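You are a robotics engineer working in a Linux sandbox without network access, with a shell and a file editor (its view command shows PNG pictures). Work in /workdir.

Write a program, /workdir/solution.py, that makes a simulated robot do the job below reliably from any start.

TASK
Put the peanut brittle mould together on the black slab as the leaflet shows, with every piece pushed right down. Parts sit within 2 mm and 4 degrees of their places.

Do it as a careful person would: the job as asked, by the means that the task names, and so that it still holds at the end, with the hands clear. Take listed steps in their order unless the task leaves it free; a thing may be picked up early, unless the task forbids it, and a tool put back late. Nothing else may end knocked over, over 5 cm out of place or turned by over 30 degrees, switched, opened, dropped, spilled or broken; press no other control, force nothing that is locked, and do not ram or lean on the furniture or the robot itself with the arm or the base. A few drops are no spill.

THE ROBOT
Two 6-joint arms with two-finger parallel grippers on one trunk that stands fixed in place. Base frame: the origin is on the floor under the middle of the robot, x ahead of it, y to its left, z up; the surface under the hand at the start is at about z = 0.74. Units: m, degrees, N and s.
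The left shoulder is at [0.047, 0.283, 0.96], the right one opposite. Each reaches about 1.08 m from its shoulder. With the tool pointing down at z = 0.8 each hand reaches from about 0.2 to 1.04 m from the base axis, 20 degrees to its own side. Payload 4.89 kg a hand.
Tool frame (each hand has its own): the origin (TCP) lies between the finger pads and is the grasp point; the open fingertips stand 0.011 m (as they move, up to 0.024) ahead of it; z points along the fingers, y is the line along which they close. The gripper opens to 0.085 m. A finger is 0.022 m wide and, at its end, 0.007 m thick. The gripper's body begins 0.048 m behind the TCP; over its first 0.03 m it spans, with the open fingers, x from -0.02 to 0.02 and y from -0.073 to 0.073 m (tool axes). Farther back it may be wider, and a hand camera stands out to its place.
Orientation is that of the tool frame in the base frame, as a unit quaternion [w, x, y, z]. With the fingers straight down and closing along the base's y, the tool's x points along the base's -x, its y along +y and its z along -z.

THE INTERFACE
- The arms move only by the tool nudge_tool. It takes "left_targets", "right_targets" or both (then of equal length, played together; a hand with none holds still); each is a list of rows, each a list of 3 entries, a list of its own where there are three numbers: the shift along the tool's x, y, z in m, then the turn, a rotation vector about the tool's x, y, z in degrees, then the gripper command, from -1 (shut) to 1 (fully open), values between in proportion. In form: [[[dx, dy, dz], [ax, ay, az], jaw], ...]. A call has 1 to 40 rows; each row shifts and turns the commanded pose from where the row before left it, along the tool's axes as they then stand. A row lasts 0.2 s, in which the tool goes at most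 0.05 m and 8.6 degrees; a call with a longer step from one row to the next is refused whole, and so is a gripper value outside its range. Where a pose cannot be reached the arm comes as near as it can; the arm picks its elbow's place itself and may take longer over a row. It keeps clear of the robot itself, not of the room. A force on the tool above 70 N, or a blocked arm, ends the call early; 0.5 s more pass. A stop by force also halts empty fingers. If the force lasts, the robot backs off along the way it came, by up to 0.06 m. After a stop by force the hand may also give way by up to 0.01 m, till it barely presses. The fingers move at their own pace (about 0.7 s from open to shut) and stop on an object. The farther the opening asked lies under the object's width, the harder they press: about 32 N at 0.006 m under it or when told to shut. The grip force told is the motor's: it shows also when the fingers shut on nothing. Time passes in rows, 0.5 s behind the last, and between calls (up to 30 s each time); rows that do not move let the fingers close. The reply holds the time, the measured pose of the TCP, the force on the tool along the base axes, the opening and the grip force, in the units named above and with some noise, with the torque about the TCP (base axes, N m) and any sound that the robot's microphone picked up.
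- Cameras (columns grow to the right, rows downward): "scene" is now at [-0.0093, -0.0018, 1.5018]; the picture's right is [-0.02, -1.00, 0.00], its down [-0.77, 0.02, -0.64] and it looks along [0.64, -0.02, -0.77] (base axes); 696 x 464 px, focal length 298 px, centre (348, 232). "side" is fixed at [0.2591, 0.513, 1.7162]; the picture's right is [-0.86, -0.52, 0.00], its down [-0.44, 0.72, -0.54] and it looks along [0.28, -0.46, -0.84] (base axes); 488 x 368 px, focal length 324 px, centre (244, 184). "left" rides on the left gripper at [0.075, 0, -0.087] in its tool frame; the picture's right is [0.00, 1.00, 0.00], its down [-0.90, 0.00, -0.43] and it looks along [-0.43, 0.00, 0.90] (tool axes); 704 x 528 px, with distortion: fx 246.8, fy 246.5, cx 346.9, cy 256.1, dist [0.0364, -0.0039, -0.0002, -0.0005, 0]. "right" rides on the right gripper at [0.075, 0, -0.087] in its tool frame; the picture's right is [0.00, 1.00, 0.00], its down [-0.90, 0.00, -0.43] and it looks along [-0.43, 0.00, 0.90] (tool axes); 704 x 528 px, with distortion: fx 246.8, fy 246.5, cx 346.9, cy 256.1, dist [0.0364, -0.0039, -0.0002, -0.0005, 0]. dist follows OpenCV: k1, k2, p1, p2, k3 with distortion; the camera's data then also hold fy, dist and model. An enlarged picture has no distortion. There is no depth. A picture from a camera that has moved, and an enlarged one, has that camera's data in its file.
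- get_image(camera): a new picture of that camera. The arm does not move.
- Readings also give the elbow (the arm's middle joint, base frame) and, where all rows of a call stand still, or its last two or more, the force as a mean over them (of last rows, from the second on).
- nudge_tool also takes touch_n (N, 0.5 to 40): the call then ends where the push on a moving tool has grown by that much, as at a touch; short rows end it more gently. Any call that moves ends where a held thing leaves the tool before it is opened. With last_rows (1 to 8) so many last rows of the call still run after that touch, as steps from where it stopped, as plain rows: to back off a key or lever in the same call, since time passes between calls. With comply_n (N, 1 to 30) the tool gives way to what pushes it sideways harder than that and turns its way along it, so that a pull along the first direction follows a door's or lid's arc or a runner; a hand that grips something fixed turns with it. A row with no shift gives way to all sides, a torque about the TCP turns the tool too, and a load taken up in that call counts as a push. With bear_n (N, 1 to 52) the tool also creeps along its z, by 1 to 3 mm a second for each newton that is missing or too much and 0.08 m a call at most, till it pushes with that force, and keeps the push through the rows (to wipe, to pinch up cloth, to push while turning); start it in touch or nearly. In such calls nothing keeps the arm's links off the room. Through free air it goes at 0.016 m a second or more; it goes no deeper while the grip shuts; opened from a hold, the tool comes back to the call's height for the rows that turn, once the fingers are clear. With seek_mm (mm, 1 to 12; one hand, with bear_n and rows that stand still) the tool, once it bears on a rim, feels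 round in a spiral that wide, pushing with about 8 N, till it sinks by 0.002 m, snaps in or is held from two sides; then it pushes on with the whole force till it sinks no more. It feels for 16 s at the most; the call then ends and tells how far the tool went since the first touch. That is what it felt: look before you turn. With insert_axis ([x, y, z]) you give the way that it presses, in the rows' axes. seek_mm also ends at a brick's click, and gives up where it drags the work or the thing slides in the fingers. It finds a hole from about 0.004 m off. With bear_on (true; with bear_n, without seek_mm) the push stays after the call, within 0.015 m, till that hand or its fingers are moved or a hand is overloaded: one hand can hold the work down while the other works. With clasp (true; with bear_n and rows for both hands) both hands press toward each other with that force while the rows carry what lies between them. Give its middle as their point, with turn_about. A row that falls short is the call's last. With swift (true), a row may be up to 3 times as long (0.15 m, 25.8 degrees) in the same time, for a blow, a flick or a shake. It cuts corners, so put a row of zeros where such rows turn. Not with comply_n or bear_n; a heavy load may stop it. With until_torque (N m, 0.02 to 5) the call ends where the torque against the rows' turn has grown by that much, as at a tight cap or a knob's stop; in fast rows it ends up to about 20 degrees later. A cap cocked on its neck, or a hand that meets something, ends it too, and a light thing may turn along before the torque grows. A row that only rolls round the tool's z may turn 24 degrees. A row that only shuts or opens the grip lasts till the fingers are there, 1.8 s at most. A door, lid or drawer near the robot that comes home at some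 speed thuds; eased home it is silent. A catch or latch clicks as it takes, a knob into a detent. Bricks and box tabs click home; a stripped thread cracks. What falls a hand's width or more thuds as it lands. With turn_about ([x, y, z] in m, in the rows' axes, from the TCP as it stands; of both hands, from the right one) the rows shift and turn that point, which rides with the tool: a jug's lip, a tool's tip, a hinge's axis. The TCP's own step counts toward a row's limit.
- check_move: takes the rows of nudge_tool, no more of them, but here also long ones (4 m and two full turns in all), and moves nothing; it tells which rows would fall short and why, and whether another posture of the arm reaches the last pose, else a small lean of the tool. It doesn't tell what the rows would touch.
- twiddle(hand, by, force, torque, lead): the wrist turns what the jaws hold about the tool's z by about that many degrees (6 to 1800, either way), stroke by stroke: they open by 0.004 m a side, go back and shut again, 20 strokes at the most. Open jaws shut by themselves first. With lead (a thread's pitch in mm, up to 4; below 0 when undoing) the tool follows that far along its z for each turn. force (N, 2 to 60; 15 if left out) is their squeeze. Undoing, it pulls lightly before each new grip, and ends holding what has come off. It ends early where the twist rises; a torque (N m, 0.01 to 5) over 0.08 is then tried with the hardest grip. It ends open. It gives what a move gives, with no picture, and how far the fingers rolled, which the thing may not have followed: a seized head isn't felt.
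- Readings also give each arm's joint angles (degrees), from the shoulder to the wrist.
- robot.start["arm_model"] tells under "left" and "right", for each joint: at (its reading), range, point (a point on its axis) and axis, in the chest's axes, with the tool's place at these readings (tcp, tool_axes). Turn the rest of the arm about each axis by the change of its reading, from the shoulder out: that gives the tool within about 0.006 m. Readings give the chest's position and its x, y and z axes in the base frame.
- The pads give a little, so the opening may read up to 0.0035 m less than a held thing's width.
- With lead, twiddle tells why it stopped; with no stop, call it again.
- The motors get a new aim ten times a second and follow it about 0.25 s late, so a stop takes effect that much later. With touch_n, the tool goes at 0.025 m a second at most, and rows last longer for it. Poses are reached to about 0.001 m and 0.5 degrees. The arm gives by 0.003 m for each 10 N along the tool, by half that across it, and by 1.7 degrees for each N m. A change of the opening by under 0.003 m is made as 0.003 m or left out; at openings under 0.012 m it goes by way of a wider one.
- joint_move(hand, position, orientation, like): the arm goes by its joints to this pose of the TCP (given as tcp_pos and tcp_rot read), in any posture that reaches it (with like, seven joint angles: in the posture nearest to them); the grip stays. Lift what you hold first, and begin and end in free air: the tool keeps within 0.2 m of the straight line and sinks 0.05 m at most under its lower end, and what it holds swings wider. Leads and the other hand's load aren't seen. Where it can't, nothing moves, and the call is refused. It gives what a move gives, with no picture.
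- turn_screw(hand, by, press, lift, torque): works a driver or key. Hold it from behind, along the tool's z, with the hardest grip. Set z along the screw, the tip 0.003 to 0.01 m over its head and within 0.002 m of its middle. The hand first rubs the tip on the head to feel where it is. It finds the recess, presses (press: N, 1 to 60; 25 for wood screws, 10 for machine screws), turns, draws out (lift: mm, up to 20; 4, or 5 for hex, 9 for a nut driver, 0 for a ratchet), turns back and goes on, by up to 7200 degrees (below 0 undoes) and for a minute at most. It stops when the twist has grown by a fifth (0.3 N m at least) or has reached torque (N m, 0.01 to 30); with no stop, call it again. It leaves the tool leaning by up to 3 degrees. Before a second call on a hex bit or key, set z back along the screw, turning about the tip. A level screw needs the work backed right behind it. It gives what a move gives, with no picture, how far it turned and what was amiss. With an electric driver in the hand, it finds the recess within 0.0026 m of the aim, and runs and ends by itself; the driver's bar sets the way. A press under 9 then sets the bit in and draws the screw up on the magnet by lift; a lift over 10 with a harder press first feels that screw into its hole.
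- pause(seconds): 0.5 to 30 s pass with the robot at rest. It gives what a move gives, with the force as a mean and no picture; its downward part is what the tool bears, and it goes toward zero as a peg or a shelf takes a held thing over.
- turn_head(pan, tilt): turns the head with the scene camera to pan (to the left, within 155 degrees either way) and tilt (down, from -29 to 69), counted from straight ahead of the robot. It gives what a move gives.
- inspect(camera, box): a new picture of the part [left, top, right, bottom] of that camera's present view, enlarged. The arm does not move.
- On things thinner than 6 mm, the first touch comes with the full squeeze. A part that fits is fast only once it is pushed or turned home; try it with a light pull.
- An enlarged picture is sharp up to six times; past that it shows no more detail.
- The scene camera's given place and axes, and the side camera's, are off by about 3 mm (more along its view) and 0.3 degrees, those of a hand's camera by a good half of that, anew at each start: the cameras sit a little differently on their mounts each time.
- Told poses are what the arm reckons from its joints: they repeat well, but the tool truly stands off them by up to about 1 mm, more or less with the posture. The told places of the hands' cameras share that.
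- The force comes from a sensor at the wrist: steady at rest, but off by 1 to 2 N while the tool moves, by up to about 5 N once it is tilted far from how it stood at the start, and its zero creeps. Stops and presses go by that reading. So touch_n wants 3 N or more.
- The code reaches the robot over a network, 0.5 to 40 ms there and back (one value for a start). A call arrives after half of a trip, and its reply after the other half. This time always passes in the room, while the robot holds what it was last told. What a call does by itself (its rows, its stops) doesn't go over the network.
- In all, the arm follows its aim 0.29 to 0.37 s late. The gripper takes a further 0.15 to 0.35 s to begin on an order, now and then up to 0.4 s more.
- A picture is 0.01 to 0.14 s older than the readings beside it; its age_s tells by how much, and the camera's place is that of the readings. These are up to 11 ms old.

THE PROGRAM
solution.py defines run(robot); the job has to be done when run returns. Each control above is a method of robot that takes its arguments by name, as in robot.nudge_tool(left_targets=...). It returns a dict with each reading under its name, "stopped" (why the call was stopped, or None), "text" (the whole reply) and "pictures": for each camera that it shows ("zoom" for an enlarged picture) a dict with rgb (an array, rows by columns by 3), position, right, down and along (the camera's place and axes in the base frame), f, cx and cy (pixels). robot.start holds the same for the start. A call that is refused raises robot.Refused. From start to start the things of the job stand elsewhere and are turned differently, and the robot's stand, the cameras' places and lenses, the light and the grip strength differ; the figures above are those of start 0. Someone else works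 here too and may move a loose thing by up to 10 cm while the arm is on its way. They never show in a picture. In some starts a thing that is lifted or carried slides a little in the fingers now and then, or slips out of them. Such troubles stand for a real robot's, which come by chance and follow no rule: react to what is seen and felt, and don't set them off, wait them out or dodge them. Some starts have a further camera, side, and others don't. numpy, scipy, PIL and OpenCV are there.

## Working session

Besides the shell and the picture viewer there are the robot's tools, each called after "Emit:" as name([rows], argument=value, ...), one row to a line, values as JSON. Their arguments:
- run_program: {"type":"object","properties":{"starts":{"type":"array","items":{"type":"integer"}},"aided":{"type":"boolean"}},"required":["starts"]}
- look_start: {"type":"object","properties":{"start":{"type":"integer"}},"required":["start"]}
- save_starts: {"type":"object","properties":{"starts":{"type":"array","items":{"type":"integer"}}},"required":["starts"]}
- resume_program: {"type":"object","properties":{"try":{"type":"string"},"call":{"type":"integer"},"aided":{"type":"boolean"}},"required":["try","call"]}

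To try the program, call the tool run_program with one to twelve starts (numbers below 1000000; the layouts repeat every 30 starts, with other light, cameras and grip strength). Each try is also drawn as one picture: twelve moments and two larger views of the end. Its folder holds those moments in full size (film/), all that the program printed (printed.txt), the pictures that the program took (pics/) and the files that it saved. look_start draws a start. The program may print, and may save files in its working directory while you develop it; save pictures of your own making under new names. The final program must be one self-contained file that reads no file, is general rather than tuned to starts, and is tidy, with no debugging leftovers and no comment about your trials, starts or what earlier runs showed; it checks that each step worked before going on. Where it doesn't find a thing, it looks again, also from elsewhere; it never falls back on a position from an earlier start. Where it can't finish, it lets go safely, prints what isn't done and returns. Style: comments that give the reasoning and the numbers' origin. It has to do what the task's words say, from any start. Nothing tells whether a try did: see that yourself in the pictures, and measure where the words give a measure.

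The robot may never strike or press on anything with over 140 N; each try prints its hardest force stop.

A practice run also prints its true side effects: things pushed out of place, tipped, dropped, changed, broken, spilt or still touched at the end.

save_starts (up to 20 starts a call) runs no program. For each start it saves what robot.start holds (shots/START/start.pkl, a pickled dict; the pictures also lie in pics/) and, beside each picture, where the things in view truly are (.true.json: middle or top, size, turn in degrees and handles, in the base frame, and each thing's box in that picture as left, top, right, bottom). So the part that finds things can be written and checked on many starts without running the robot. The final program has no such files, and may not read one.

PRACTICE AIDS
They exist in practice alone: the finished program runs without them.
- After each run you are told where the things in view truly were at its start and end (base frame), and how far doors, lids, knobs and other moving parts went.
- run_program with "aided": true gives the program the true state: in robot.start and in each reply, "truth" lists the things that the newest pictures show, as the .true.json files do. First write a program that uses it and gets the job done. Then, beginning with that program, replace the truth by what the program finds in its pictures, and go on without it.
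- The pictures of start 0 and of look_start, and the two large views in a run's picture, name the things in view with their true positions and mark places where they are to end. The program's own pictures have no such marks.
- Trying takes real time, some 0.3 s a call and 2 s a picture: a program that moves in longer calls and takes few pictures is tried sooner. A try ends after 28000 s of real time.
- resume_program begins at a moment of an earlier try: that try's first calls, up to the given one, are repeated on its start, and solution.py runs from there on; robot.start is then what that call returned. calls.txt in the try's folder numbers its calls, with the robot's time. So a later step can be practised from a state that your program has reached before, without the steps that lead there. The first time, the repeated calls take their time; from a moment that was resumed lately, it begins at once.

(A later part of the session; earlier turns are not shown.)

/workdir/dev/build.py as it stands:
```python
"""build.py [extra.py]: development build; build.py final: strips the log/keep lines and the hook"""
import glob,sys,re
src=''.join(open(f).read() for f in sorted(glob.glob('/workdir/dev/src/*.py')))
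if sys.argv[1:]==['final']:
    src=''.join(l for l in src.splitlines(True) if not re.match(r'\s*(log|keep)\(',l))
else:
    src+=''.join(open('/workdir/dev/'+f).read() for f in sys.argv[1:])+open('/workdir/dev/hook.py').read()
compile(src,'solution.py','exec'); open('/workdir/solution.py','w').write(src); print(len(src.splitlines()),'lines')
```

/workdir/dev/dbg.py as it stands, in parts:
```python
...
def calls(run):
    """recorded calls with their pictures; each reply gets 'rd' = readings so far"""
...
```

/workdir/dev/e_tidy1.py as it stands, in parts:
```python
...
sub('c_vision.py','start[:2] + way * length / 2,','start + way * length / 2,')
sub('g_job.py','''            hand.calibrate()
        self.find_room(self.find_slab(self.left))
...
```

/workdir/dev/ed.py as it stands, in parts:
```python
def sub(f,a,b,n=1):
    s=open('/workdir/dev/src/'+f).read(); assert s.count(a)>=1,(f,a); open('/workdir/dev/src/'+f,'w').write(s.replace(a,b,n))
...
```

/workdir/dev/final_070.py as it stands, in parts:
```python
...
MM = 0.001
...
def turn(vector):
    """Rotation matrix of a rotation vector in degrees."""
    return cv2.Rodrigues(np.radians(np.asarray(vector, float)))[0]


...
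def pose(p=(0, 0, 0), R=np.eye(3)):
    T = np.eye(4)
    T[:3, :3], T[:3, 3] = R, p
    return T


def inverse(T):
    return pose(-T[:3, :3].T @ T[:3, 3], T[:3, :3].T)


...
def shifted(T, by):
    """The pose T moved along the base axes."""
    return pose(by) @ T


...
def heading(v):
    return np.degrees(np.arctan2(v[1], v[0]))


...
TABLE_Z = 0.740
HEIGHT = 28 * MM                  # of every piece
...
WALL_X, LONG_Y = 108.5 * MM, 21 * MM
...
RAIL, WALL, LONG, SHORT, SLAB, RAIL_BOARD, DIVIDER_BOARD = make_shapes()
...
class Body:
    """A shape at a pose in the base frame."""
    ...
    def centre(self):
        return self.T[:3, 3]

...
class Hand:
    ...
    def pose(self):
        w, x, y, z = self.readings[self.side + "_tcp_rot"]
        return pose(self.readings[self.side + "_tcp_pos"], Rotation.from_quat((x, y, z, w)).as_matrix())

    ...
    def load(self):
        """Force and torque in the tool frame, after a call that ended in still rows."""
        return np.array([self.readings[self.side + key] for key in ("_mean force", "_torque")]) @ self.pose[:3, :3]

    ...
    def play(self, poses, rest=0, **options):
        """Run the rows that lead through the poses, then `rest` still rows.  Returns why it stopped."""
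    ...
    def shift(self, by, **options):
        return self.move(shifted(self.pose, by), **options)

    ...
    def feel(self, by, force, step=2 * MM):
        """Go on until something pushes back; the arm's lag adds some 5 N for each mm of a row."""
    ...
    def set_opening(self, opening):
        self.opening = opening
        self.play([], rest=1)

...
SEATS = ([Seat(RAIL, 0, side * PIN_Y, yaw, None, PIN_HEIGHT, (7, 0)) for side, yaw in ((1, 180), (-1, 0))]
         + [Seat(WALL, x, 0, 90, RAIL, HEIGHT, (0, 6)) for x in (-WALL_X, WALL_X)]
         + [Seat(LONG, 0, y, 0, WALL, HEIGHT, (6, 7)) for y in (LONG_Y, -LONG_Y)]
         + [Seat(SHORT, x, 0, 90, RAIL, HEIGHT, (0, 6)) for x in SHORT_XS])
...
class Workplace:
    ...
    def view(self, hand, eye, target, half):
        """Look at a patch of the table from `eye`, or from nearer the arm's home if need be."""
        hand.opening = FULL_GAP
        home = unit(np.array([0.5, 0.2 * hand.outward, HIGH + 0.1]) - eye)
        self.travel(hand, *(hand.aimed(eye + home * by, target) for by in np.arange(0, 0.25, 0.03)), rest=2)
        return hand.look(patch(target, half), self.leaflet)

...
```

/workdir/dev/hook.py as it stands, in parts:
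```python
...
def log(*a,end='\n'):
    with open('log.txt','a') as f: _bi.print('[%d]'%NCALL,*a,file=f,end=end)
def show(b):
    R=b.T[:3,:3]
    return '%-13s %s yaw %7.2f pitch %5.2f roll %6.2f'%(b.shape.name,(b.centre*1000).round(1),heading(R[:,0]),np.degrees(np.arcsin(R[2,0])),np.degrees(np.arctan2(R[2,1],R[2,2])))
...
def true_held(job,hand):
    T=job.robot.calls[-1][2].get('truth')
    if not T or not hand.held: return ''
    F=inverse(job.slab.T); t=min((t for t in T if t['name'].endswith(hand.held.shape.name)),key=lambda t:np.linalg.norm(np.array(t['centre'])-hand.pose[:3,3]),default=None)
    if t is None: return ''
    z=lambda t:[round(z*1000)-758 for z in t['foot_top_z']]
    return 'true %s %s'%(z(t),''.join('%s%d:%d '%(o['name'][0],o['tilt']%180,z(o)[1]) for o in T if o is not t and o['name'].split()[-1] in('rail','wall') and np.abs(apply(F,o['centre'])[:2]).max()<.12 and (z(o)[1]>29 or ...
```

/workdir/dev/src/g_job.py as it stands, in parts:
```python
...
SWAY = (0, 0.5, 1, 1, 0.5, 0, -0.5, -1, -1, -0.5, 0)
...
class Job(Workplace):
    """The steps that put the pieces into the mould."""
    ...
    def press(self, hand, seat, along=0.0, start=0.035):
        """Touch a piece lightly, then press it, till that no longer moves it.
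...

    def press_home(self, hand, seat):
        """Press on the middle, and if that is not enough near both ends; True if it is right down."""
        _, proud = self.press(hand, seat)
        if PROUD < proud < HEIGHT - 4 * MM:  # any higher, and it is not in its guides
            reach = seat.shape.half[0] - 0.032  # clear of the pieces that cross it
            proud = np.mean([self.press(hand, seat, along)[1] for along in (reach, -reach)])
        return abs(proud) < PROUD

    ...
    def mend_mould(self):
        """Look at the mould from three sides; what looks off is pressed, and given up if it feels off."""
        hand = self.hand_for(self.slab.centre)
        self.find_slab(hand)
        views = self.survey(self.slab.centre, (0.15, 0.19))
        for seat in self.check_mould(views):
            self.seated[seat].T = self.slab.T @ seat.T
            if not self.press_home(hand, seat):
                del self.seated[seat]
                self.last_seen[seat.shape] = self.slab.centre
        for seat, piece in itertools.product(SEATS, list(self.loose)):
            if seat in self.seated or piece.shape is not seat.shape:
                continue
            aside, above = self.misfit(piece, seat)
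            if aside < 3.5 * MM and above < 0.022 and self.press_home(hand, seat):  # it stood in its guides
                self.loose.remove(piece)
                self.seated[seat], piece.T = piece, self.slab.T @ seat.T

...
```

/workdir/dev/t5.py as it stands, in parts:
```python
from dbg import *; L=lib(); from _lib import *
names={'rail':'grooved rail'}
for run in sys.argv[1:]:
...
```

View /tmp/m.png

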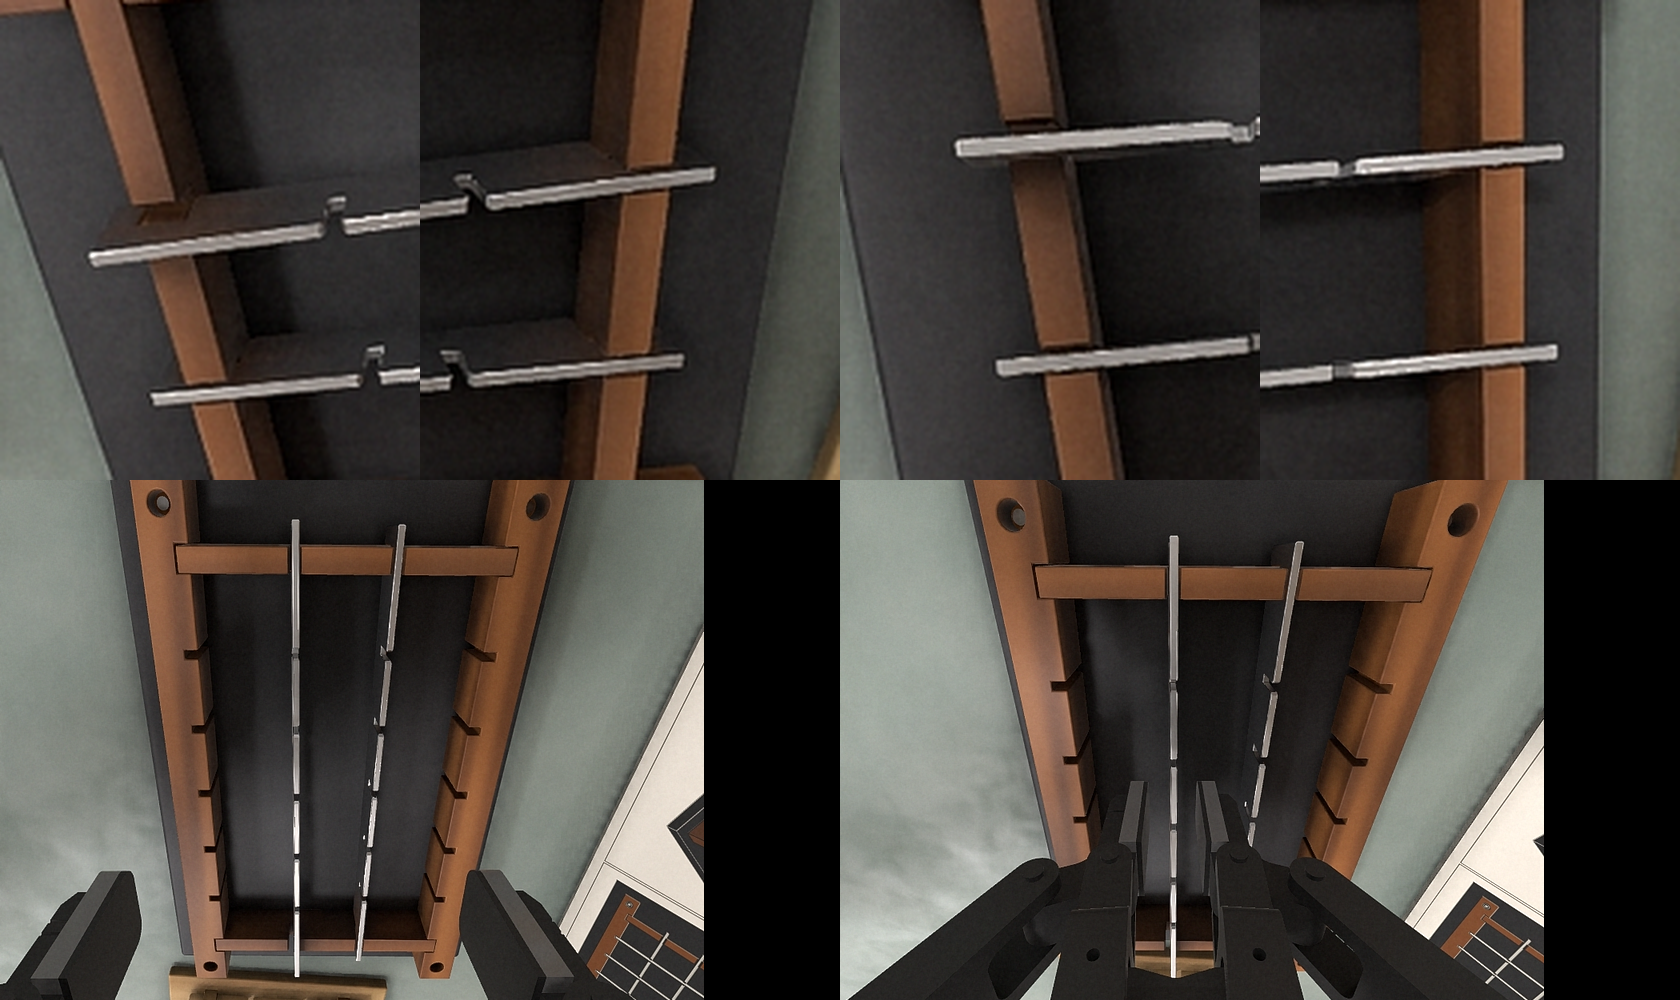

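View /tmp/m2.png

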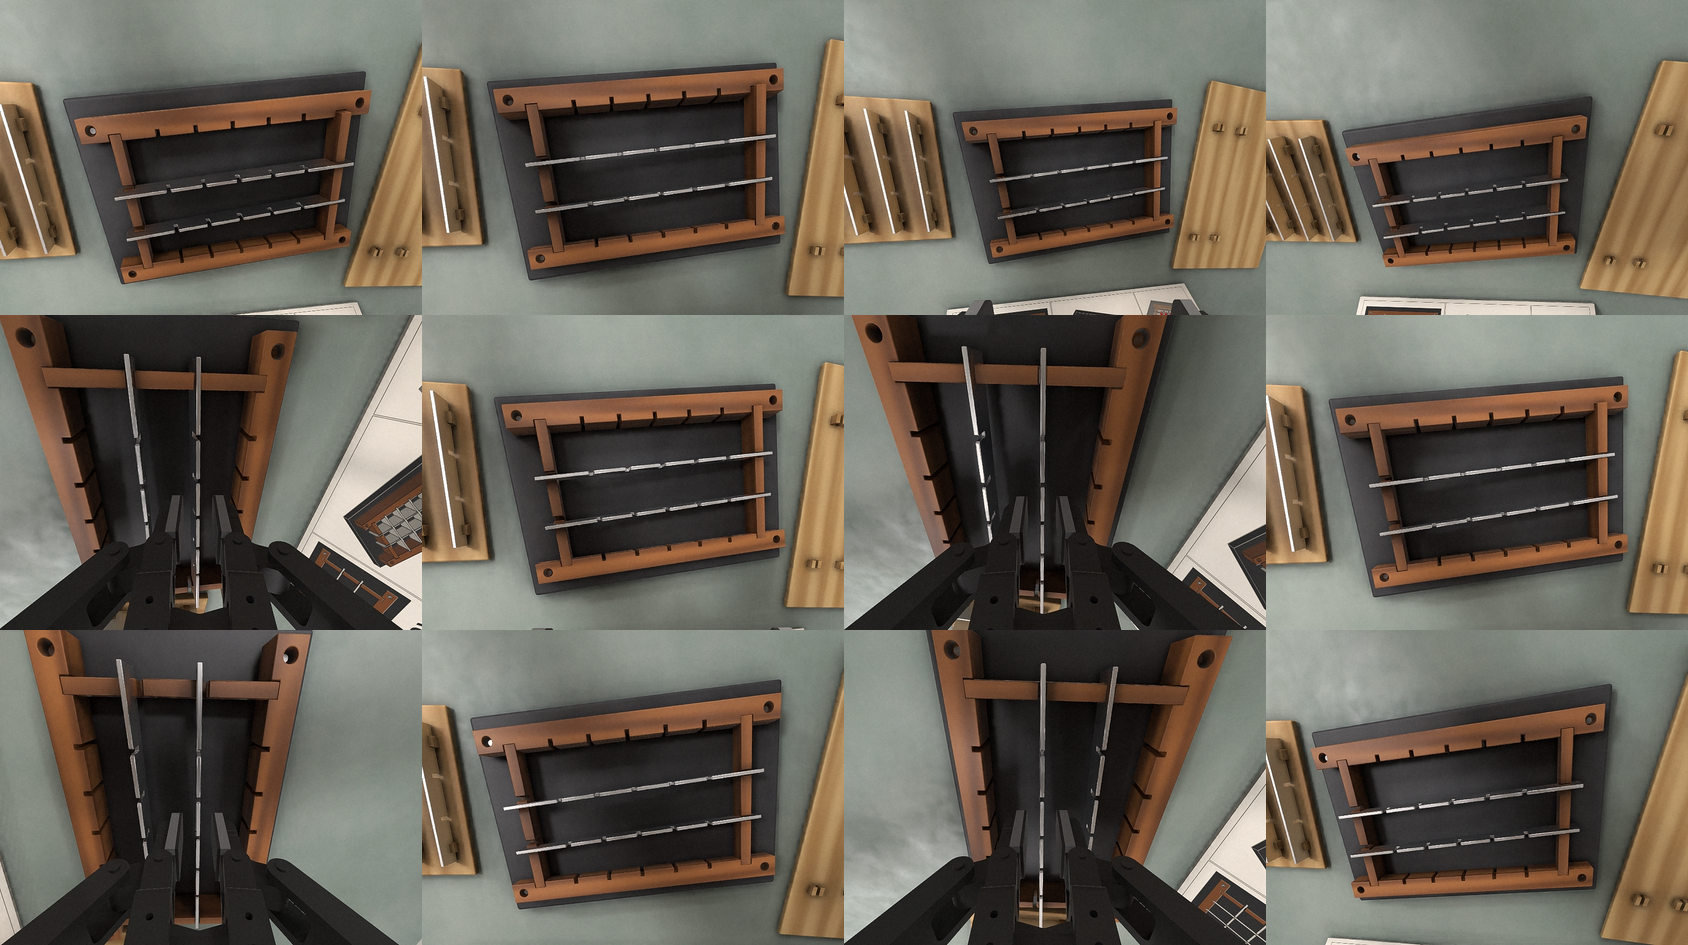

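```bash
cd /workdir; cat dev/src/e_arm.py | sed -n '/^class Hand/,$p'; cat dev/hook.py; cat dev/pb.sh; cat dev/x_err.py; cat dev/sum.sh; cat dev/x_shift.py
```

```text
class Hand:
    """One arm with its gripper and camera.  `readings` is shared between the two hands."""

    def __init__(self, robot, side, readings):
        self.robot, self.side, self.readings = robot, side, readings
        self.outward = 1 if side == "left" else -1
        chest = pose(readings["chest position"], np.array(readings["chest axes"]).T)
        self.chain = Chain(readings["arm_model"][side], chest)
        self.opening = FULL_GAP       # as commanded
        self.lens = readings["pictures"][side]
        self.told_mount = inverse(self.pose) @ camera_pose(self.lens)
        self.correction = np.eye(4)   # from the camera's told pose to its true one
        self.cast = 1.0               # the camera's colour cast
        self.held, self.grip = None, None  # the piece in the fingers and its pose in the tool frame

    @property
    def pose(self):
        w, x, y, z = self.readings[self.side + "_tcp_rot"]
        return pose(self.readings[self.side + "_tcp_pos"], Rotation.from_quat((x, y, z, w)).as_matrix())

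    @property
    def joints(self):
        return np.array(self.readings[self.side + "_joint angles"])[self.chain.used]

    @property
    def gap(self):
        return self.readings[self.side + "_finger_gap"]

    @property
    def load(self):
        """Force and torque in the tool frame, after a call that ended in still rows."""
        return np.array([self.readings[self.side + key] for key in ("_mean force", "_torque")]) @ self.pose[:3, :3]

    @property
    def mount(self):
        return self.told_mount @ self.correction

    def boxes(self):
        """Gripper, camera and held piece in the tool frame."""
        load = placed(self.grip, self.held.shape.boxes) if self.held else []
        return gripper_boxes(max(self.gap, self.opening)) + [CAMERA_BOX] + load

    def plan(self, goals, step=0.04, start=None, spare=4):
        """Row poses through the goals and the joint angles at the end; None if the arm can't do it.

        A way keeps `spare` room to the arm's limits, or what it has now, for the small moves at its end.
        """
        A, q = start or (self.pose, self.joints)
        poses, spare = [], min(spare, self.chain.solve(A, q)[1] - 0.5)
        for B in goals:
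            short = wrap(yaw_of(B[:3, :3]) - yaw_of(A[:3, :3]))
            for spin in (short, short - np.copysign(360, short)):  # the wrist has stops at 175
                leg, end = between(A, B, spin, step, 8.0), q
                for T in leg:
                    end, room = self.chain.solve(T, end)
                    if room <= spare:
                        break
                else:
                    break
            else:
                return None
            poses += leg
            A, q = B, end
        return poses, q

    def note(self, reply):
        """Take in a reply; a piece that has left the fingers is trouble."""
        self.readings.update(reply)
        if self.held:
            self.held.T = self.pose @ self.grip
            # The pads give, so the opening may read well under the piece's width.
            empty = self.gap < 0.4 * width_between_pads(self.held.shape, self.grip)
            if empty or "left the tool" in (reply["stopped"] or ""):
                piece, self.held = self.held, None
                raise Trouble(f"the {piece.shape.name} has slipped out of the fingers", piece.centre)
        return reply["stopped"]

    def play(self, poses, rest=0, **options):
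        """Run the rows that lead through the poses, then `rest` still rows.  Returns why it stopped."""
        jaw = float(np.clip(2 * self.opening / FULL_GAP - 1, -1, 1))
        steps = [inverse(A) @ B for A, B in zip([self.pose] + poses, poses)] + [np.eye(4)] * rest
        rows = [[S[:3, 3].tolist(), turn_of(S[:3, :3]).tolist(), jaw] for S in steps]
        for first in range(0, len(rows), 40):
            reply = self.robot.nudge_tool(**{self.side + "_targets": rows[first:first + 40]}, **options)
            stopped = self.note(reply)
            if stopped:
                return stopped
        return None

    def move(self, goal, step=0.02, rest=0, **options):
        way = self.plan([goal], step, spare=0)
        if way is None:
            raise Trouble(f"the {self.side} arm cannot reach {goal[:3, 3].round(3)}")
        return self.play(way[0], rest, **options)

    def shift(self, by, **options):
        return self.move(shifted(self.pose, by), **options)

    def retreat(self, by, **options):
        """Shift away from the work; toward the shoulder too, if the arm is too short otherwise."""
        inward = unit((self.chain.points[0] - self.pose[:3, 3]) * (1, 1, 0))
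        goals = [shifted(self.pose, by + more * inward) for more in (0, 0.01, 0.03)]
        return self.move(next((goal for goal in goals if self.plan([goal], spare=0)), goals[0]), **options)

    def feel(self, by, force, step=2 * MM):
        """Go on until something pushes back; the arm's lag adds some 5 N for each mm of a row."""
        rows = int(np.linalg.norm(by) / step) + 1
        way = [shifted(self.pose, by * (k + 1) / rows) for k in range(rows)]
        stopped = self.play(way, touch_n=force)
        if not stopped and gap_between(way[-1], self.pose)[0] > 2 * MM:
            # It still presses.  Rows count from the commanded pose, so bring that back to the hand.
            self.play([self.pose @ inverse(way[-1]) @ self.pose])
        return stopped

    def set_opening(self, opening):
        self.opening = opening
        self.play([], rest=1)

    def aimed(self, eye, target):
        """The tool pose that puts the camera at `eye`, with the target well clear of the fingers."""
        R = pointing(0, target - eye) @ turn(Y * 9)
        return pose(eye - R @ self.mount[:3, 3], R)

    def picture(self, points=None):
        """An enlarged picture that takes in the points, or the camera's whole view."""
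        size = np.array(self.lens["rgb"].shape[1::-1])
        corners = np.array([(0, 0), size])
        if points is not None:
            local = apply(inverse(self.pose @ self.mount), points)
            corners = local[:, :2] / local[:, 2:].clip(0.01) * self.lens["f"] + (self.lens["cx"], self.lens["cy"])
        low = corners.min(0).clip(0, size - 100)
        high = corners.max(0).clip(low + 100, size)
        return self.robot.inspect(camera=self.side, box=[int(v) for v in (*low, *high)])["pictures"]["zoom"]

    def look(self, points=None, hidden_by=()):
        hidden_by = [*hidden_by, *placed(self.pose, gripper_boxes(self.gap))]
        return View(self.picture(points), self.correction, hidden_by, self.cast)

    def calibrate(self):
        """The camera sits some 2 mm off its told place; the open pads show how, if they show."""
        pads = Body(PADS, self.pose)
        view = View(self.picture(envelope(pads, 0.008).corners))
        self.correction, = fit([(pads, FIXED)], [view], reach=6 * MM, cameras=[(view, (2, 2, 3, 0.05, 0.05, 0.15))])
        log('camera', self.side, (self.correction[:3, 3] / MM).round(1), np.round(support(pads, [view]), 2))
        return min(support(pads, [view])) > 0.45


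# ---- development hook: records every reply, logs to a file
import pickle as _pk, time as _tm, builtins as _bi, traceback as _tb
_run=run
def log(*a,end='\n'):
    with open('log.txt','a') as f: _bi.print('[%d]'%NCALL,*a,file=f,end=end)
def show(b):
    R=b.T[:3,:3]
    return '%-13s %s yaw %7.2f pitch %5.2f roll %6.2f'%(b.shape.name,(b.centre*1000).round(1),heading(R[:,0]),np.degrees(np.arcsin(R[2,0])),np.degrees(np.arctan2(R[2,1],R[2,2])))
_K=[]
def state(job):
    d=lambda b:(b.shape.name,b.T.copy())
    return dict(slab=d(job.slab),boards=[d(b) for b in job.boards.values()],leaflet=job.leaflet,loose=[d(b) for b in job.loose],seated={SEATS.index(k):d(b) for k,b in job.seated.items()},room=job.room,
        hands={h.side:dict(correction=h.correction,y_limit=h.chain.y_limit,opening=h.opening,held=h.held and d(h.held),grip=h.grip,pose=h.pose) for h in job.hands})
def keep(tag,views,job):
    _K.append(dict(tag=tag,call=NCALL,views=[(v._n,v.T.copy(),v._hid,v._cast) for v in views],state=state(job)))
_vi=View.__init__
def _vinit(s,picture,correction=np.eye(4),hidden_by=(),cast=1.0):
    _vi(s,picture,correction,hidden_by,cast); s._n=NCALL; s._hid=list(hidden_by); s._cast=cast
View.__init__=_vinit
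class _Rec:
    def __init__(s,r): s._r=r; s.start=r.start; s.Refused=r.Refused; s.calls=[('start',{},s._strip(r.start))]; s.t=0
    def _strip(s,d):
        d=dict(d); d['pictures']={k:{a:b for a,b in v.items() if a!='rgb'} for k,v in d.get('pictures',{}).items()}; return d
    def __getattr__(s,n):
        def f(**k):
            snapshot(); r=getattr(s._r,n)(**k); s.calls.append((n,k,s._strip(r))); s.t=r.get('time_s',s.t)
            global NCALL; NCALL=len(s.calls)-1
            if r.get('stopped') and 'as much as was asked' not in r['stopped']: log('      STOP t',s.t,r['stopped'][:110])
            return r
        return f
NCALL=0
def run(robot):
    rec=_Rec(robot); t=_tm.time(); c=_tm.process_time()
    try: _run(rec)
    except Exception: log(_tb.format_exc()); raise
    finally:
        _pk.dump(rec.calls,open('calls.pkl','wb')); _pk.dump(_K,open('keep.pkl','wb')); _pk.dump(_SNAP,open('snap.pkl','wb')); log('real',round(_tm.time()-t),'cpu',round(_tm.process_time()-c),'sim',rec.t)

# ---- snapshots of the job, one before each call, for resuming
import io as _io
_NAMED=lambda:{**{('shape',s.name):s for s in (RAIL,WALL,LONG,SHORT,SLAB,RAIL_BOARD,DIVIDER_BOARD)},**{('seat',i):s for i,s in enumerate(SEATS)}}
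_JOB=[];_SNAP={}
_wi=Workplace.__init__
def _winit(s,robot): _wi(s,robot); _JOB[:]=[s]
Workplace.__init__=_winit
def snapshot():
    if not _JOB: return
    j=_JOB[0]; ids={id(v):k for k,v in _NAMED().items()}
    class P(_pk.Pickler):
        def persistent_id(s,o):
            if id(o) in ids: return ids[id(o)]
            if o is j.robot: return ('robot',)
            if isinstance(o,type) and o.__name__ in('Body','Hand','Chain','Job','Workplace'): return ('class',o.__name__)
            if isinstance(o,np.ndarray) and o.ndim==3 and o.dtype==np.uint8: return ('rgb',o.shape)
    f=_io.BytesIO(); P(f).dump(j); _SNAP[NCALL]=f.getvalue()
def restore(data,robot):
    named=_NAMED()
    class U(_pk.Unpickler):
        def persistent_load(s,k): return robot if k[0]=='robot' else globals()[k[1]] if k[0]=='class' else np.zeros(k[1],np.uint8) if k[0]=='rgb' else named[k]
    j=U(_io.BytesIO(data)).load(); _JOB[:]=[j]
    for h in j.hands:
        if not hasattr(h.chain,'y_limit'): h.chain.y_limit=h.y_limit+0.008
    return j

# ---- truth after each look at the mould (aided runs)
_cm=Workplace.check_mould
def _check(s,views):
    out=_cm(s,views); T=s.robot.calls[-1][2].get('truth')
    slab=[t for t in T or [] if t['name']=='stone slab']
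    if slab:
        F=inverse(pose(slab[0]['centre'],s.slab.T[:3,:3])); txt=[]
        for t in T:
            p=apply(F,t['centre'])
            if t['name'].split()[-1] in('rail','wall','divider') and abs(p[0])<.17 and abs(p[1])<.12:
                seat=min((k for k in SEATS if k.shape.name in t['name']),key=lambda k:np.linalg.norm(k.T[:2,3]-p[:2]))
                d=(p[:2]-seat.T[:2,3])/MM
                txt.append((SEATS.index(seat),'%s%d(%.0f %.0f %.0f t%s)'%(seat.shape.name[0],SEATS.index(seat),*d,t['centre'][2]*1000-772,t['tilt'])))
        log('   TRUE',slab[0]['centre'][:2],*[x for _,x in sorted(txt)])
    return out
Workplace.check_mould=_check

# ---- true height of the held piece and of the neighbours that are off (aided runs)
def true_held(job,hand):
    T=job.robot.calls[-1][2].get('truth')
    if not T or not hand.held: return ''
    F=inverse(job.slab.T); t=min((t for t in T if t['name'].endswith(hand.held.shape.name)),key=lambda t:np.linalg.norm(np.array(t['centre'])-hand.pose[:3,3]),default=None)
    if t is None: return ''
    z=lambda t:[round(z*1000)-758 for z in t['foot_top_z']]
    return 'true %s %s'%(z(t),''.join('%s%d:%d '%(o['name'][0],o['tilt']%180,z(o)[1]) for o in T if o is not t and o['name'].split()[-1] in('rail','wall') and np.abs(apply(F,o['centre'])[:2]).max()<.12 and (z(o)[1]>29 or (o['name'][0]=='g' and 1<o['tilt']%180<179))))
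#!/bin/bash
# pb.sh RUN CALL 'plan'
cd /workdir; python3 dev/embed.py $1 $2; printf 'PLAN=%s\n' "$(python3 -c 'import sys;print(repr(sys.argv[1]))' "$3")" >> dev/x_state.py; python3 dev/build.py x_state.py x_probe.py >/dev/null

# ---- test only: wrong line-ups, and the truth while entering
_lu=Job.line_up
_rng=np.random.default_rng(5)
def _wrong(s,hand,seat):
    down=_lu(s,hand,seat)
    if not hasattr(_wrong,'rng'): _wrong.rng=np.random.default_rng(int(s.slab.centre[0]*1e4))
    ex,ey,ea=globals().get('ERR') or _wrong.rng.uniform(-1,1,3)*(4,1.3,0.6 if seat.shape.half[0]<0.1 else 0.35)*(_wrong.rng.random()<0.5)
    log('   ERR %.1f %.1f %.2f'%(ex,ey,ea)); return down@pose((ex*MM,ey*MM,0),turn(Z*ea))
Job.line_up=_wrong
#!/bin/bash
# sum.sh NNN : troubles and the last truth of each start of a run
cd /workdir; for d in runs/$1*; do echo "== $d $(grep -h real $d/log.txt | cut -d' ' -f2-) enters: $(awk '/landed/{if(n)printf "%d ",n;n=0}/ enter /{n++}END{print n}' $d/log.txt)"; grep -E "TROUB|Trace|Error" $d/log.txt | cut -c1-130 | head -${2:-12}; grep TRUE $d/log.txt | tail -1 | cut -d' ' -f5-; done

# ---- test only: the first piece of each kind is believed to lie 25 mm along itself from where it is
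_take=Job.take; _done=[]
def _shifted_take(s,hand,piece,grasp):
    if piece.shape.name not in _done and not s.other(hand).held:
        _done.append(piece.shape.name); piece.T=piece.T@pose(X*0.025*(1 if (len(_done)+round(s.slab.centre[1]/0.05))%2 else -1)); log('BELIEF SHIFTED',piece.shape.name)
    return _take(s,hand,piece,grasp)
Job.take=_shifted_take
```

```bash
cd /workdir; cp -r dev/src dev/src_bak_ctx16
cd dev; cat ed.py; python3 - <<'E'
from ed import sub
sub('g_job.py','''    def press_home(self, hand, seat):
''','''    def press_end(self, hand, seat, along):
        """Press near one end; returns how far it then stands above its place.

        A long divider's end may stand astride the wall, beside its slot.  The pads hold it better
        than the wood does, so it is rubbed to and fro under some 15 N till it sinks in.
        """
        proud, across = self.press(hand, seat, along)[1], self.slab.T[:3, 1]
        for width in (4, 7, 10):
            if seat.shape is not LONG or proud < HEIGHT / 4:
                break
            hand.feel(-0.02 * Z, 4, MM)
            rub = [shifted(hand.pose, (width * part * across - 5 * Z) * MM) for part in SWAY]
            hand.play(rub + [shifted(hand.pose, 0.012 * Z)])
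            log('   rubbed', width)
            proud = self.press(hand, seat, along, 0.026)[1]
        return proud

    def press_home(self, hand, seat):
''')
sub('g_job.py','''np.mean([self.press(hand, seat, along)[1] for along in (reach, -reach)])''','''np.mean([self.press_end(hand, seat, along) for along in (reach, -reach)])''')
E
cat > x_coax.py <<'E'

# ---- probe only: go on from the push of the second long divider
def _tr(T): return [(t['name'],t['centre'],t.get('turn_deg',t.get('turn')),t.get('tilt'),t.get('foot_top_z')) for t in T if t['name'] in('long divider','stone slab','end wall','grooved rail')]
def run(robot):
    s=robot.start
    log({k:v for k,v in s.items() if k.startswith('left')}); log(*_tr(s['truth']),sep='\n') if 0 else [log(x) for x in _tr(s['truth'])]
    log(s['truth'][0])
    for side in('left','right'):
        s.setdefault('pictures',{})[side]=robot.get_image(camera=side)['pictures'][side]
    s['arm_model']=ARM_MODEL
    job=Job(robot); T=robot.calls[-1][2]['truth']+robot.calls[-2][2]['truth']+s['truth']
    t=next(t for t in T if t['name']=='stone slab')
    rails=sorted({tuple(t['centre']) for t in T if t['name']=='end wall'},key=lambda c:c[1])
    job.slab=Body(SLAB,pose((*t['centre'][:2],TABLE_Z+SLAB.half[2]),turn(Z*heading(np.subtract(rails[0],rails[-1])))))
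    job.seated={k:Body(k.shape,job.slab.T@k.T) for k in SEATS[:6]}
    log(show(job.slab))
    hand=job.left
    hand.set_opening(hand.gap+0.013); hand.shift(0.045*Z)
    log('home',job.press_home(hand,SEATS[5]))
    job.view(hand, job.slab.centre + (-0.02, 0, 0.27), job.slab.centre + 0.02 * Z, (0.11, 0.16))
    [log(x) for x in _tr(robot.calls[-1][2]['truth'])]
E
python3 - <<'E'
import pickle,glob
s=pickle.load(open(sorted(glob.glob('/workdir/shots/*/start.pkl'))[0],'rb'))
open('/workdir/dev/x_coax.py','a').write('ARM_MODEL=%r\n'%(s['arm_model'],))
print(str(s['arm_model'])[:300])
E
cd ..; grep -n "^SLAB\|^HEIGHT" dev/src/*.py; python3 dev/build.py x_coax.py
```

```text
def sub(f,a,b,n=1):
    s=open('/workdir/dev/src/'+f).read(); assert s.count(a)>=1,(f,a); open('/workdir/dev/src/'+f,'w').write(s.replace(a,b,n))
def between(f,a,b,new):
    """replace from the start of a up to (not including) b"""
    s=open('/workdir/dev/src/'+f).read(); i=s.index(a); j=s.index(b,i); open('/workdir/dev/src/'+f,'w').write(s[:i]+new+s[j:])
{'left': {'at': [5.26, 12.96, 0.0, 84.34, 97.3, 90.01, 5.27], 'range': [[-170.0, 170.0], [-95.0, 112.0], [0.0, 0.0], [2.0, 164.0], [-66.0, 273.0], [-170.0, 170.0], [-175.0, 175.0]], 'point': [[0.06, 0.42, 0.0], [0.0473, 0.2826, 0.0], [0.0473, 0.2826, 0.0], [0.1543, 0.4043, 0.4142], [0.5415, 0.3686, 
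dev/src/b_shapes.py:6:HEIGHT = 28 * MM                  # of every piece
2175 lines
```

Emit:
resume_program(try="070_start252", call=336, aided=true)

```text
start 252: the program ran to its end; ended at 895 s after 48 calls; force stops 0; side effects: none; picture: runs/071_start252/film.png
truly, at the start (base frame, m): stone slab middle [0.639, 0.132, 0.759], turned -85.0 degrees; grooved rail middle [0.651, 0.584, 0.76], turned 45.0 degrees; grooved rail middle [0.649, 0.438, 0.764], turned 175.0 degrees; long divider middle [0.645, 0.39, 0.764], turned -5.0 degrees; long divider middle [0.642, 0.346, 0.764], turned -5.0 degrees; end wall middle [0.529, -0.266, 0.754], turned 90.0 degrees; end wall middle [0.62, -0.382, 0.76], turned -77.0 degrees; short divider middle [0.625, -0.075, 0.764], turned 0.0 degrees; short divider middle [0.625, -0.114, 0.764], turned 0.0 degrees; short divider middle [0.625, -0.153, 0.764], turned 0.0 degrees; short divider middle [0.625, -0.192, 0.764], turned 0.0 degrees; short divider middle [0.625, -0.231, 0.764], turned 0.0 degrees; rail board middle [0.648, 0.42, 0.75], turned -95.0 degrees; divider board middle [0.625, -0.195, 0.75], turned -90.0 degrees; leaflet middle [0.92, 0.13, 0.873], turned -90.0 degrees
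truly, at the end (base frame, m): stone slab middle [0.64, 0.132, 0.759], turned -85.0 degrees; grooved rail middle [0.568, 0.126, 0.772], turned 95.0 degrees; grooved rail middle [0.713, 0.138, 0.772], turned 95.0 degrees; long divider middle [0.62, 0.13, 0.772], turned -85.0 degrees; long divider middle [0.662, 0.134, 0.772], turned -85.0 degrees; end wall middle [0.632, 0.24, 0.772], turned -175.0 degrees; end wall middle [0.649, 0.024, 0.772], turned 5.0 degrees; short divider middle [0.625, -0.075, 0.764], turned 0.0 degrees; short divider middle [0.625, -0.114, 0.764], turned 0.0 degrees; short divider middle [0.625, -0.153, 0.764], turned 0.0 degrees; short divider middle [0.625, -0.192, 0.764], turned 0.0 degrees; short divider middle [0.625, -0.231, 0.764], turned 0.0 degrees; leaflet middle [0.92, 0.13, 0.873], turned -90.0 degrees; rail board middle [0.648, 0.421, 0.75], turned -95.0 degrees; divider board middle [0.625, -0.195, 0.75], turned -90.0 degrees; napkin middle [0.407, -0.579, 0.755], its own corners [[0.432, -0.554, 0.74], [0.476, -0.614, 0.759], [0.419, -0.71, 0.741], [0.295, -0.489, 0.741]], 38% lying open
```

```bash
cd /workdir; ls runs | tail -3; cut -c1-420 runs/071_start252/log.txt; diff -r dev/src dev/src_bak_ctx16; cmp solution.py dev/final_070.py
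```

```text
070_start258
070_start259
071_start252
[0] {'left_tcp_pos': [0.6179, 0.1582, 0.7924], 'left_tcp_rot': [-0.001, 0.675, 0.738, 0.001], 'left_wrist_force': [0.2, 0.4, -0.4], 'left_mean force': [0.22, 0.34, -0.12], 'left_torque': [-0.04, 0.03, 0.01], 'left_finger_gap': 0.0159, 'left_grasp_force': 0.1, 'left_joint angles': [12.6, 32.8, 0.0, 103.4, 136.2, 90.1, -72.3], 'left_elbow': [0.283, 0.3631, 1.3168], "left joints allow a turn about the tool's z of": [100
[0] ('stone slab', [0.64, 0.132, 0.759], None, 0, [0.74, 0.778])
[0] ('grooved rail', [0.567, 0.126, 0.772], None, 0, [0.758, 0.786])
[0] ('grooved rail', [0.713, 0.138, 0.772], None, 180, [0.758, 0.786])
[0] ('long divider', [0.62, 0.131, 0.779], None, 3, [0.758, 0.801])
[0] ('long divider', [0.661, 0.133, 0.772], None, 0, [0.758, 0.786])
[0] ('end wall', [0.631, 0.239, 0.772], None, 1, [0.758, 0.786])
[0] ('end wall', [0.649, 0.024, 0.772], None, 2, [0.758, 0.786])
[0] {'name': 'stone slab', 'centre': [0.64, 0.132, 0.759], 'size': [0.3, 0.2, 0.038], 'yaw': -85.0, 'tilt': 0, 'foot_top_z': [0.74, 0.778]}
[2] slab          [640. 132. 749.] yaw  -85.21 pitch  0.00 roll   0.00
[7]    pressed 5 7.4 7.2
[10]    pressed 5 7.6 7.3
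[13]    pressed 5 7.6 7.1
[17]    pressed 5 12.8 12.6
[20]    pressed 5 13.0 12.5
[23]    pressed 5 13.0 12.7
[26]    rubbed 4
[29]    pressed 5 12.8 12.7
[32]    pressed 5 12.9 12.8
[35]    pressed 5 12.9 12.6
[38]    rubbed 7
[41]    pressed 5 -0.0 -0.1
[45]    pressed 5 -0.0 -0.1
[46] home True
[48] ('stone slab', [0.64, 0.132, 0.759], None, 0, [0.74, 0.778])
[48] ('grooved rail', [0.568, 0.126, 0.772], None, 0, [0.758, 0.786])
[48] ('grooved rail', [0.713, 0.138, 0.772], None, 180, [0.758, 0.786])
[48] ('long divider', [0.62, 0.13, 0.772], None, 0, [0.758, 0.786])
[48] ('long divider', [0.662, 0.134, 0.772], None, 0, [0.758, 0.786])
[48] ('end wall', [0.632, 0.24, 0.772], None, 2, [0.758, 0.786])
[48] ('end wall', [0.649, 0.024, 0.772], None, 1, [0.758, 0.786])
[48] real 277 cpu 0 sim 895.2
diff -r dev/src/g_job.py dev/src_bak_ctx16/g_job.py
468,484d467
<     def press_end(self, hand, seat, along):
<         """Press near one end; returns how far it then stands above its place.
< 
<         A long divider's end may stand astride the wall, beside its slot.  The pads hold it better
<         than the wood does, so it is rubbed to and fro under some 15 N till it sinks in.
<         """
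<         proud, across = self.press(hand, seat, along)[1], self.slab.T[:3, 1]
<         for width in (4, 7, 10):
<             if seat.shape is not LONG or proud < HEIGHT / 4:
<                 break
<             hand.feel(-0.02 * Z, 4, MM)
<             rub = [shifted(hand.pose, (width * part * across - 5 * Z) * MM) for part in SWAY]
<             hand.play(rub + [shifted(hand.pose, 0.012 * Z)])
<             log('   rubbed', width)
<             proud = self.press(hand, seat, along, 0.026)[1]
<         return proud
< 
490c473
<             proud = np.mean([self.press_end(hand, seat, along) for along in (reach, -reach)])
---
>             proud = np.mean([self.press(hand, seat, along)[1] for along in (reach, -reach)])
solution.py dev/final_070.py differ: byte 50094, line 1011
```

```bash
cd /workdir; cd dev; python3 - <<'E'
from ed import sub
sub('g_job.py','for width in (4, 7, 10):','for width in (7, 9, 11):  # in mm, of which the arm\'s give takes up some 3')
sub('g_job.py','''            if aside < 3.5 * MM and above < 0.022 and self.press_home(hand, seat):  # it stood in its guides
''','''            in_guides = aside < (8 if seat.shape is LONG else 3.5) * MM and above < 0.022
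            if in_guides and self.press_home(hand, seat):
''')
E
cat > x_miss.py <<'E'

# ---- test only: each long divider is first pushed down with an end (or both) beside its slot, with no sway
_lu,_en,_pd,_ns=Job.line_up,Job.enter,Job.push_down,Job.next_seat
_M=dict(done=[],on=False,n=0)
def _wrong(s,hand,seat):
    down=_lu(s,hand,seat); _M['on']=seat.shape is LONG and seat not in _M['done']; _M['n']=0
    if not _M['on']: return down
    _M['done'].append(seat); rng=_M.setdefault('rng',np.random.default_rng(int(s.slab.centre[0]*1e5)))
    e=rng.uniform(2.5,5.5)*rng.choice((-1,1))*MM; end=rng.choice((-1,1)); both=rng.random()<0.25
    log('   MISS %.1f end %d both %s'%(e/MM,end,both))
    if both: return down@pose(e*Y)
    P=pose(X*(hand.grip[0,3]-end*WALL_X))
    return down@P@pose(R=turn(Z*np.degrees(e/(2*WALL_X))*end))@inverse(P)
def _enter(s,hand,rim):
    _M['n']+=1
    if _M['on'] and _M['n']==2: return np.zeros(3)
    out=_en(s,hand,rim)
    return out
def _push(s,hand,down):
    if not _M['on']: return _pd(s,hand,down)
    z,start=down[2,3],pose((*down[:2,3],hand.pose[2,3]),hand.pose[:3,:3])
    hand.play([shifted(start,Z*(z-4*MM-start[2,3])*part) for part in (0.5,1)],rest=1)
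    log('   pushed to',round((hand.pose[2,3]-z)/MM,1),true_held(s,hand))
def _next(s):
    seat=_ns(s); return None if seat and seat.shape is SHORT else seat
Job.line_up,Job.enter,Job.push_down,Job.next_seat=_wrong,_enter,_push,_next
_lv=Job.level
Job.level=lambda s,seats: _lv(s,seats) if len(s.seated)<6 else None
E
cd ..; python3 dev/build.py x_miss.py
```

```text
2182 lines
```

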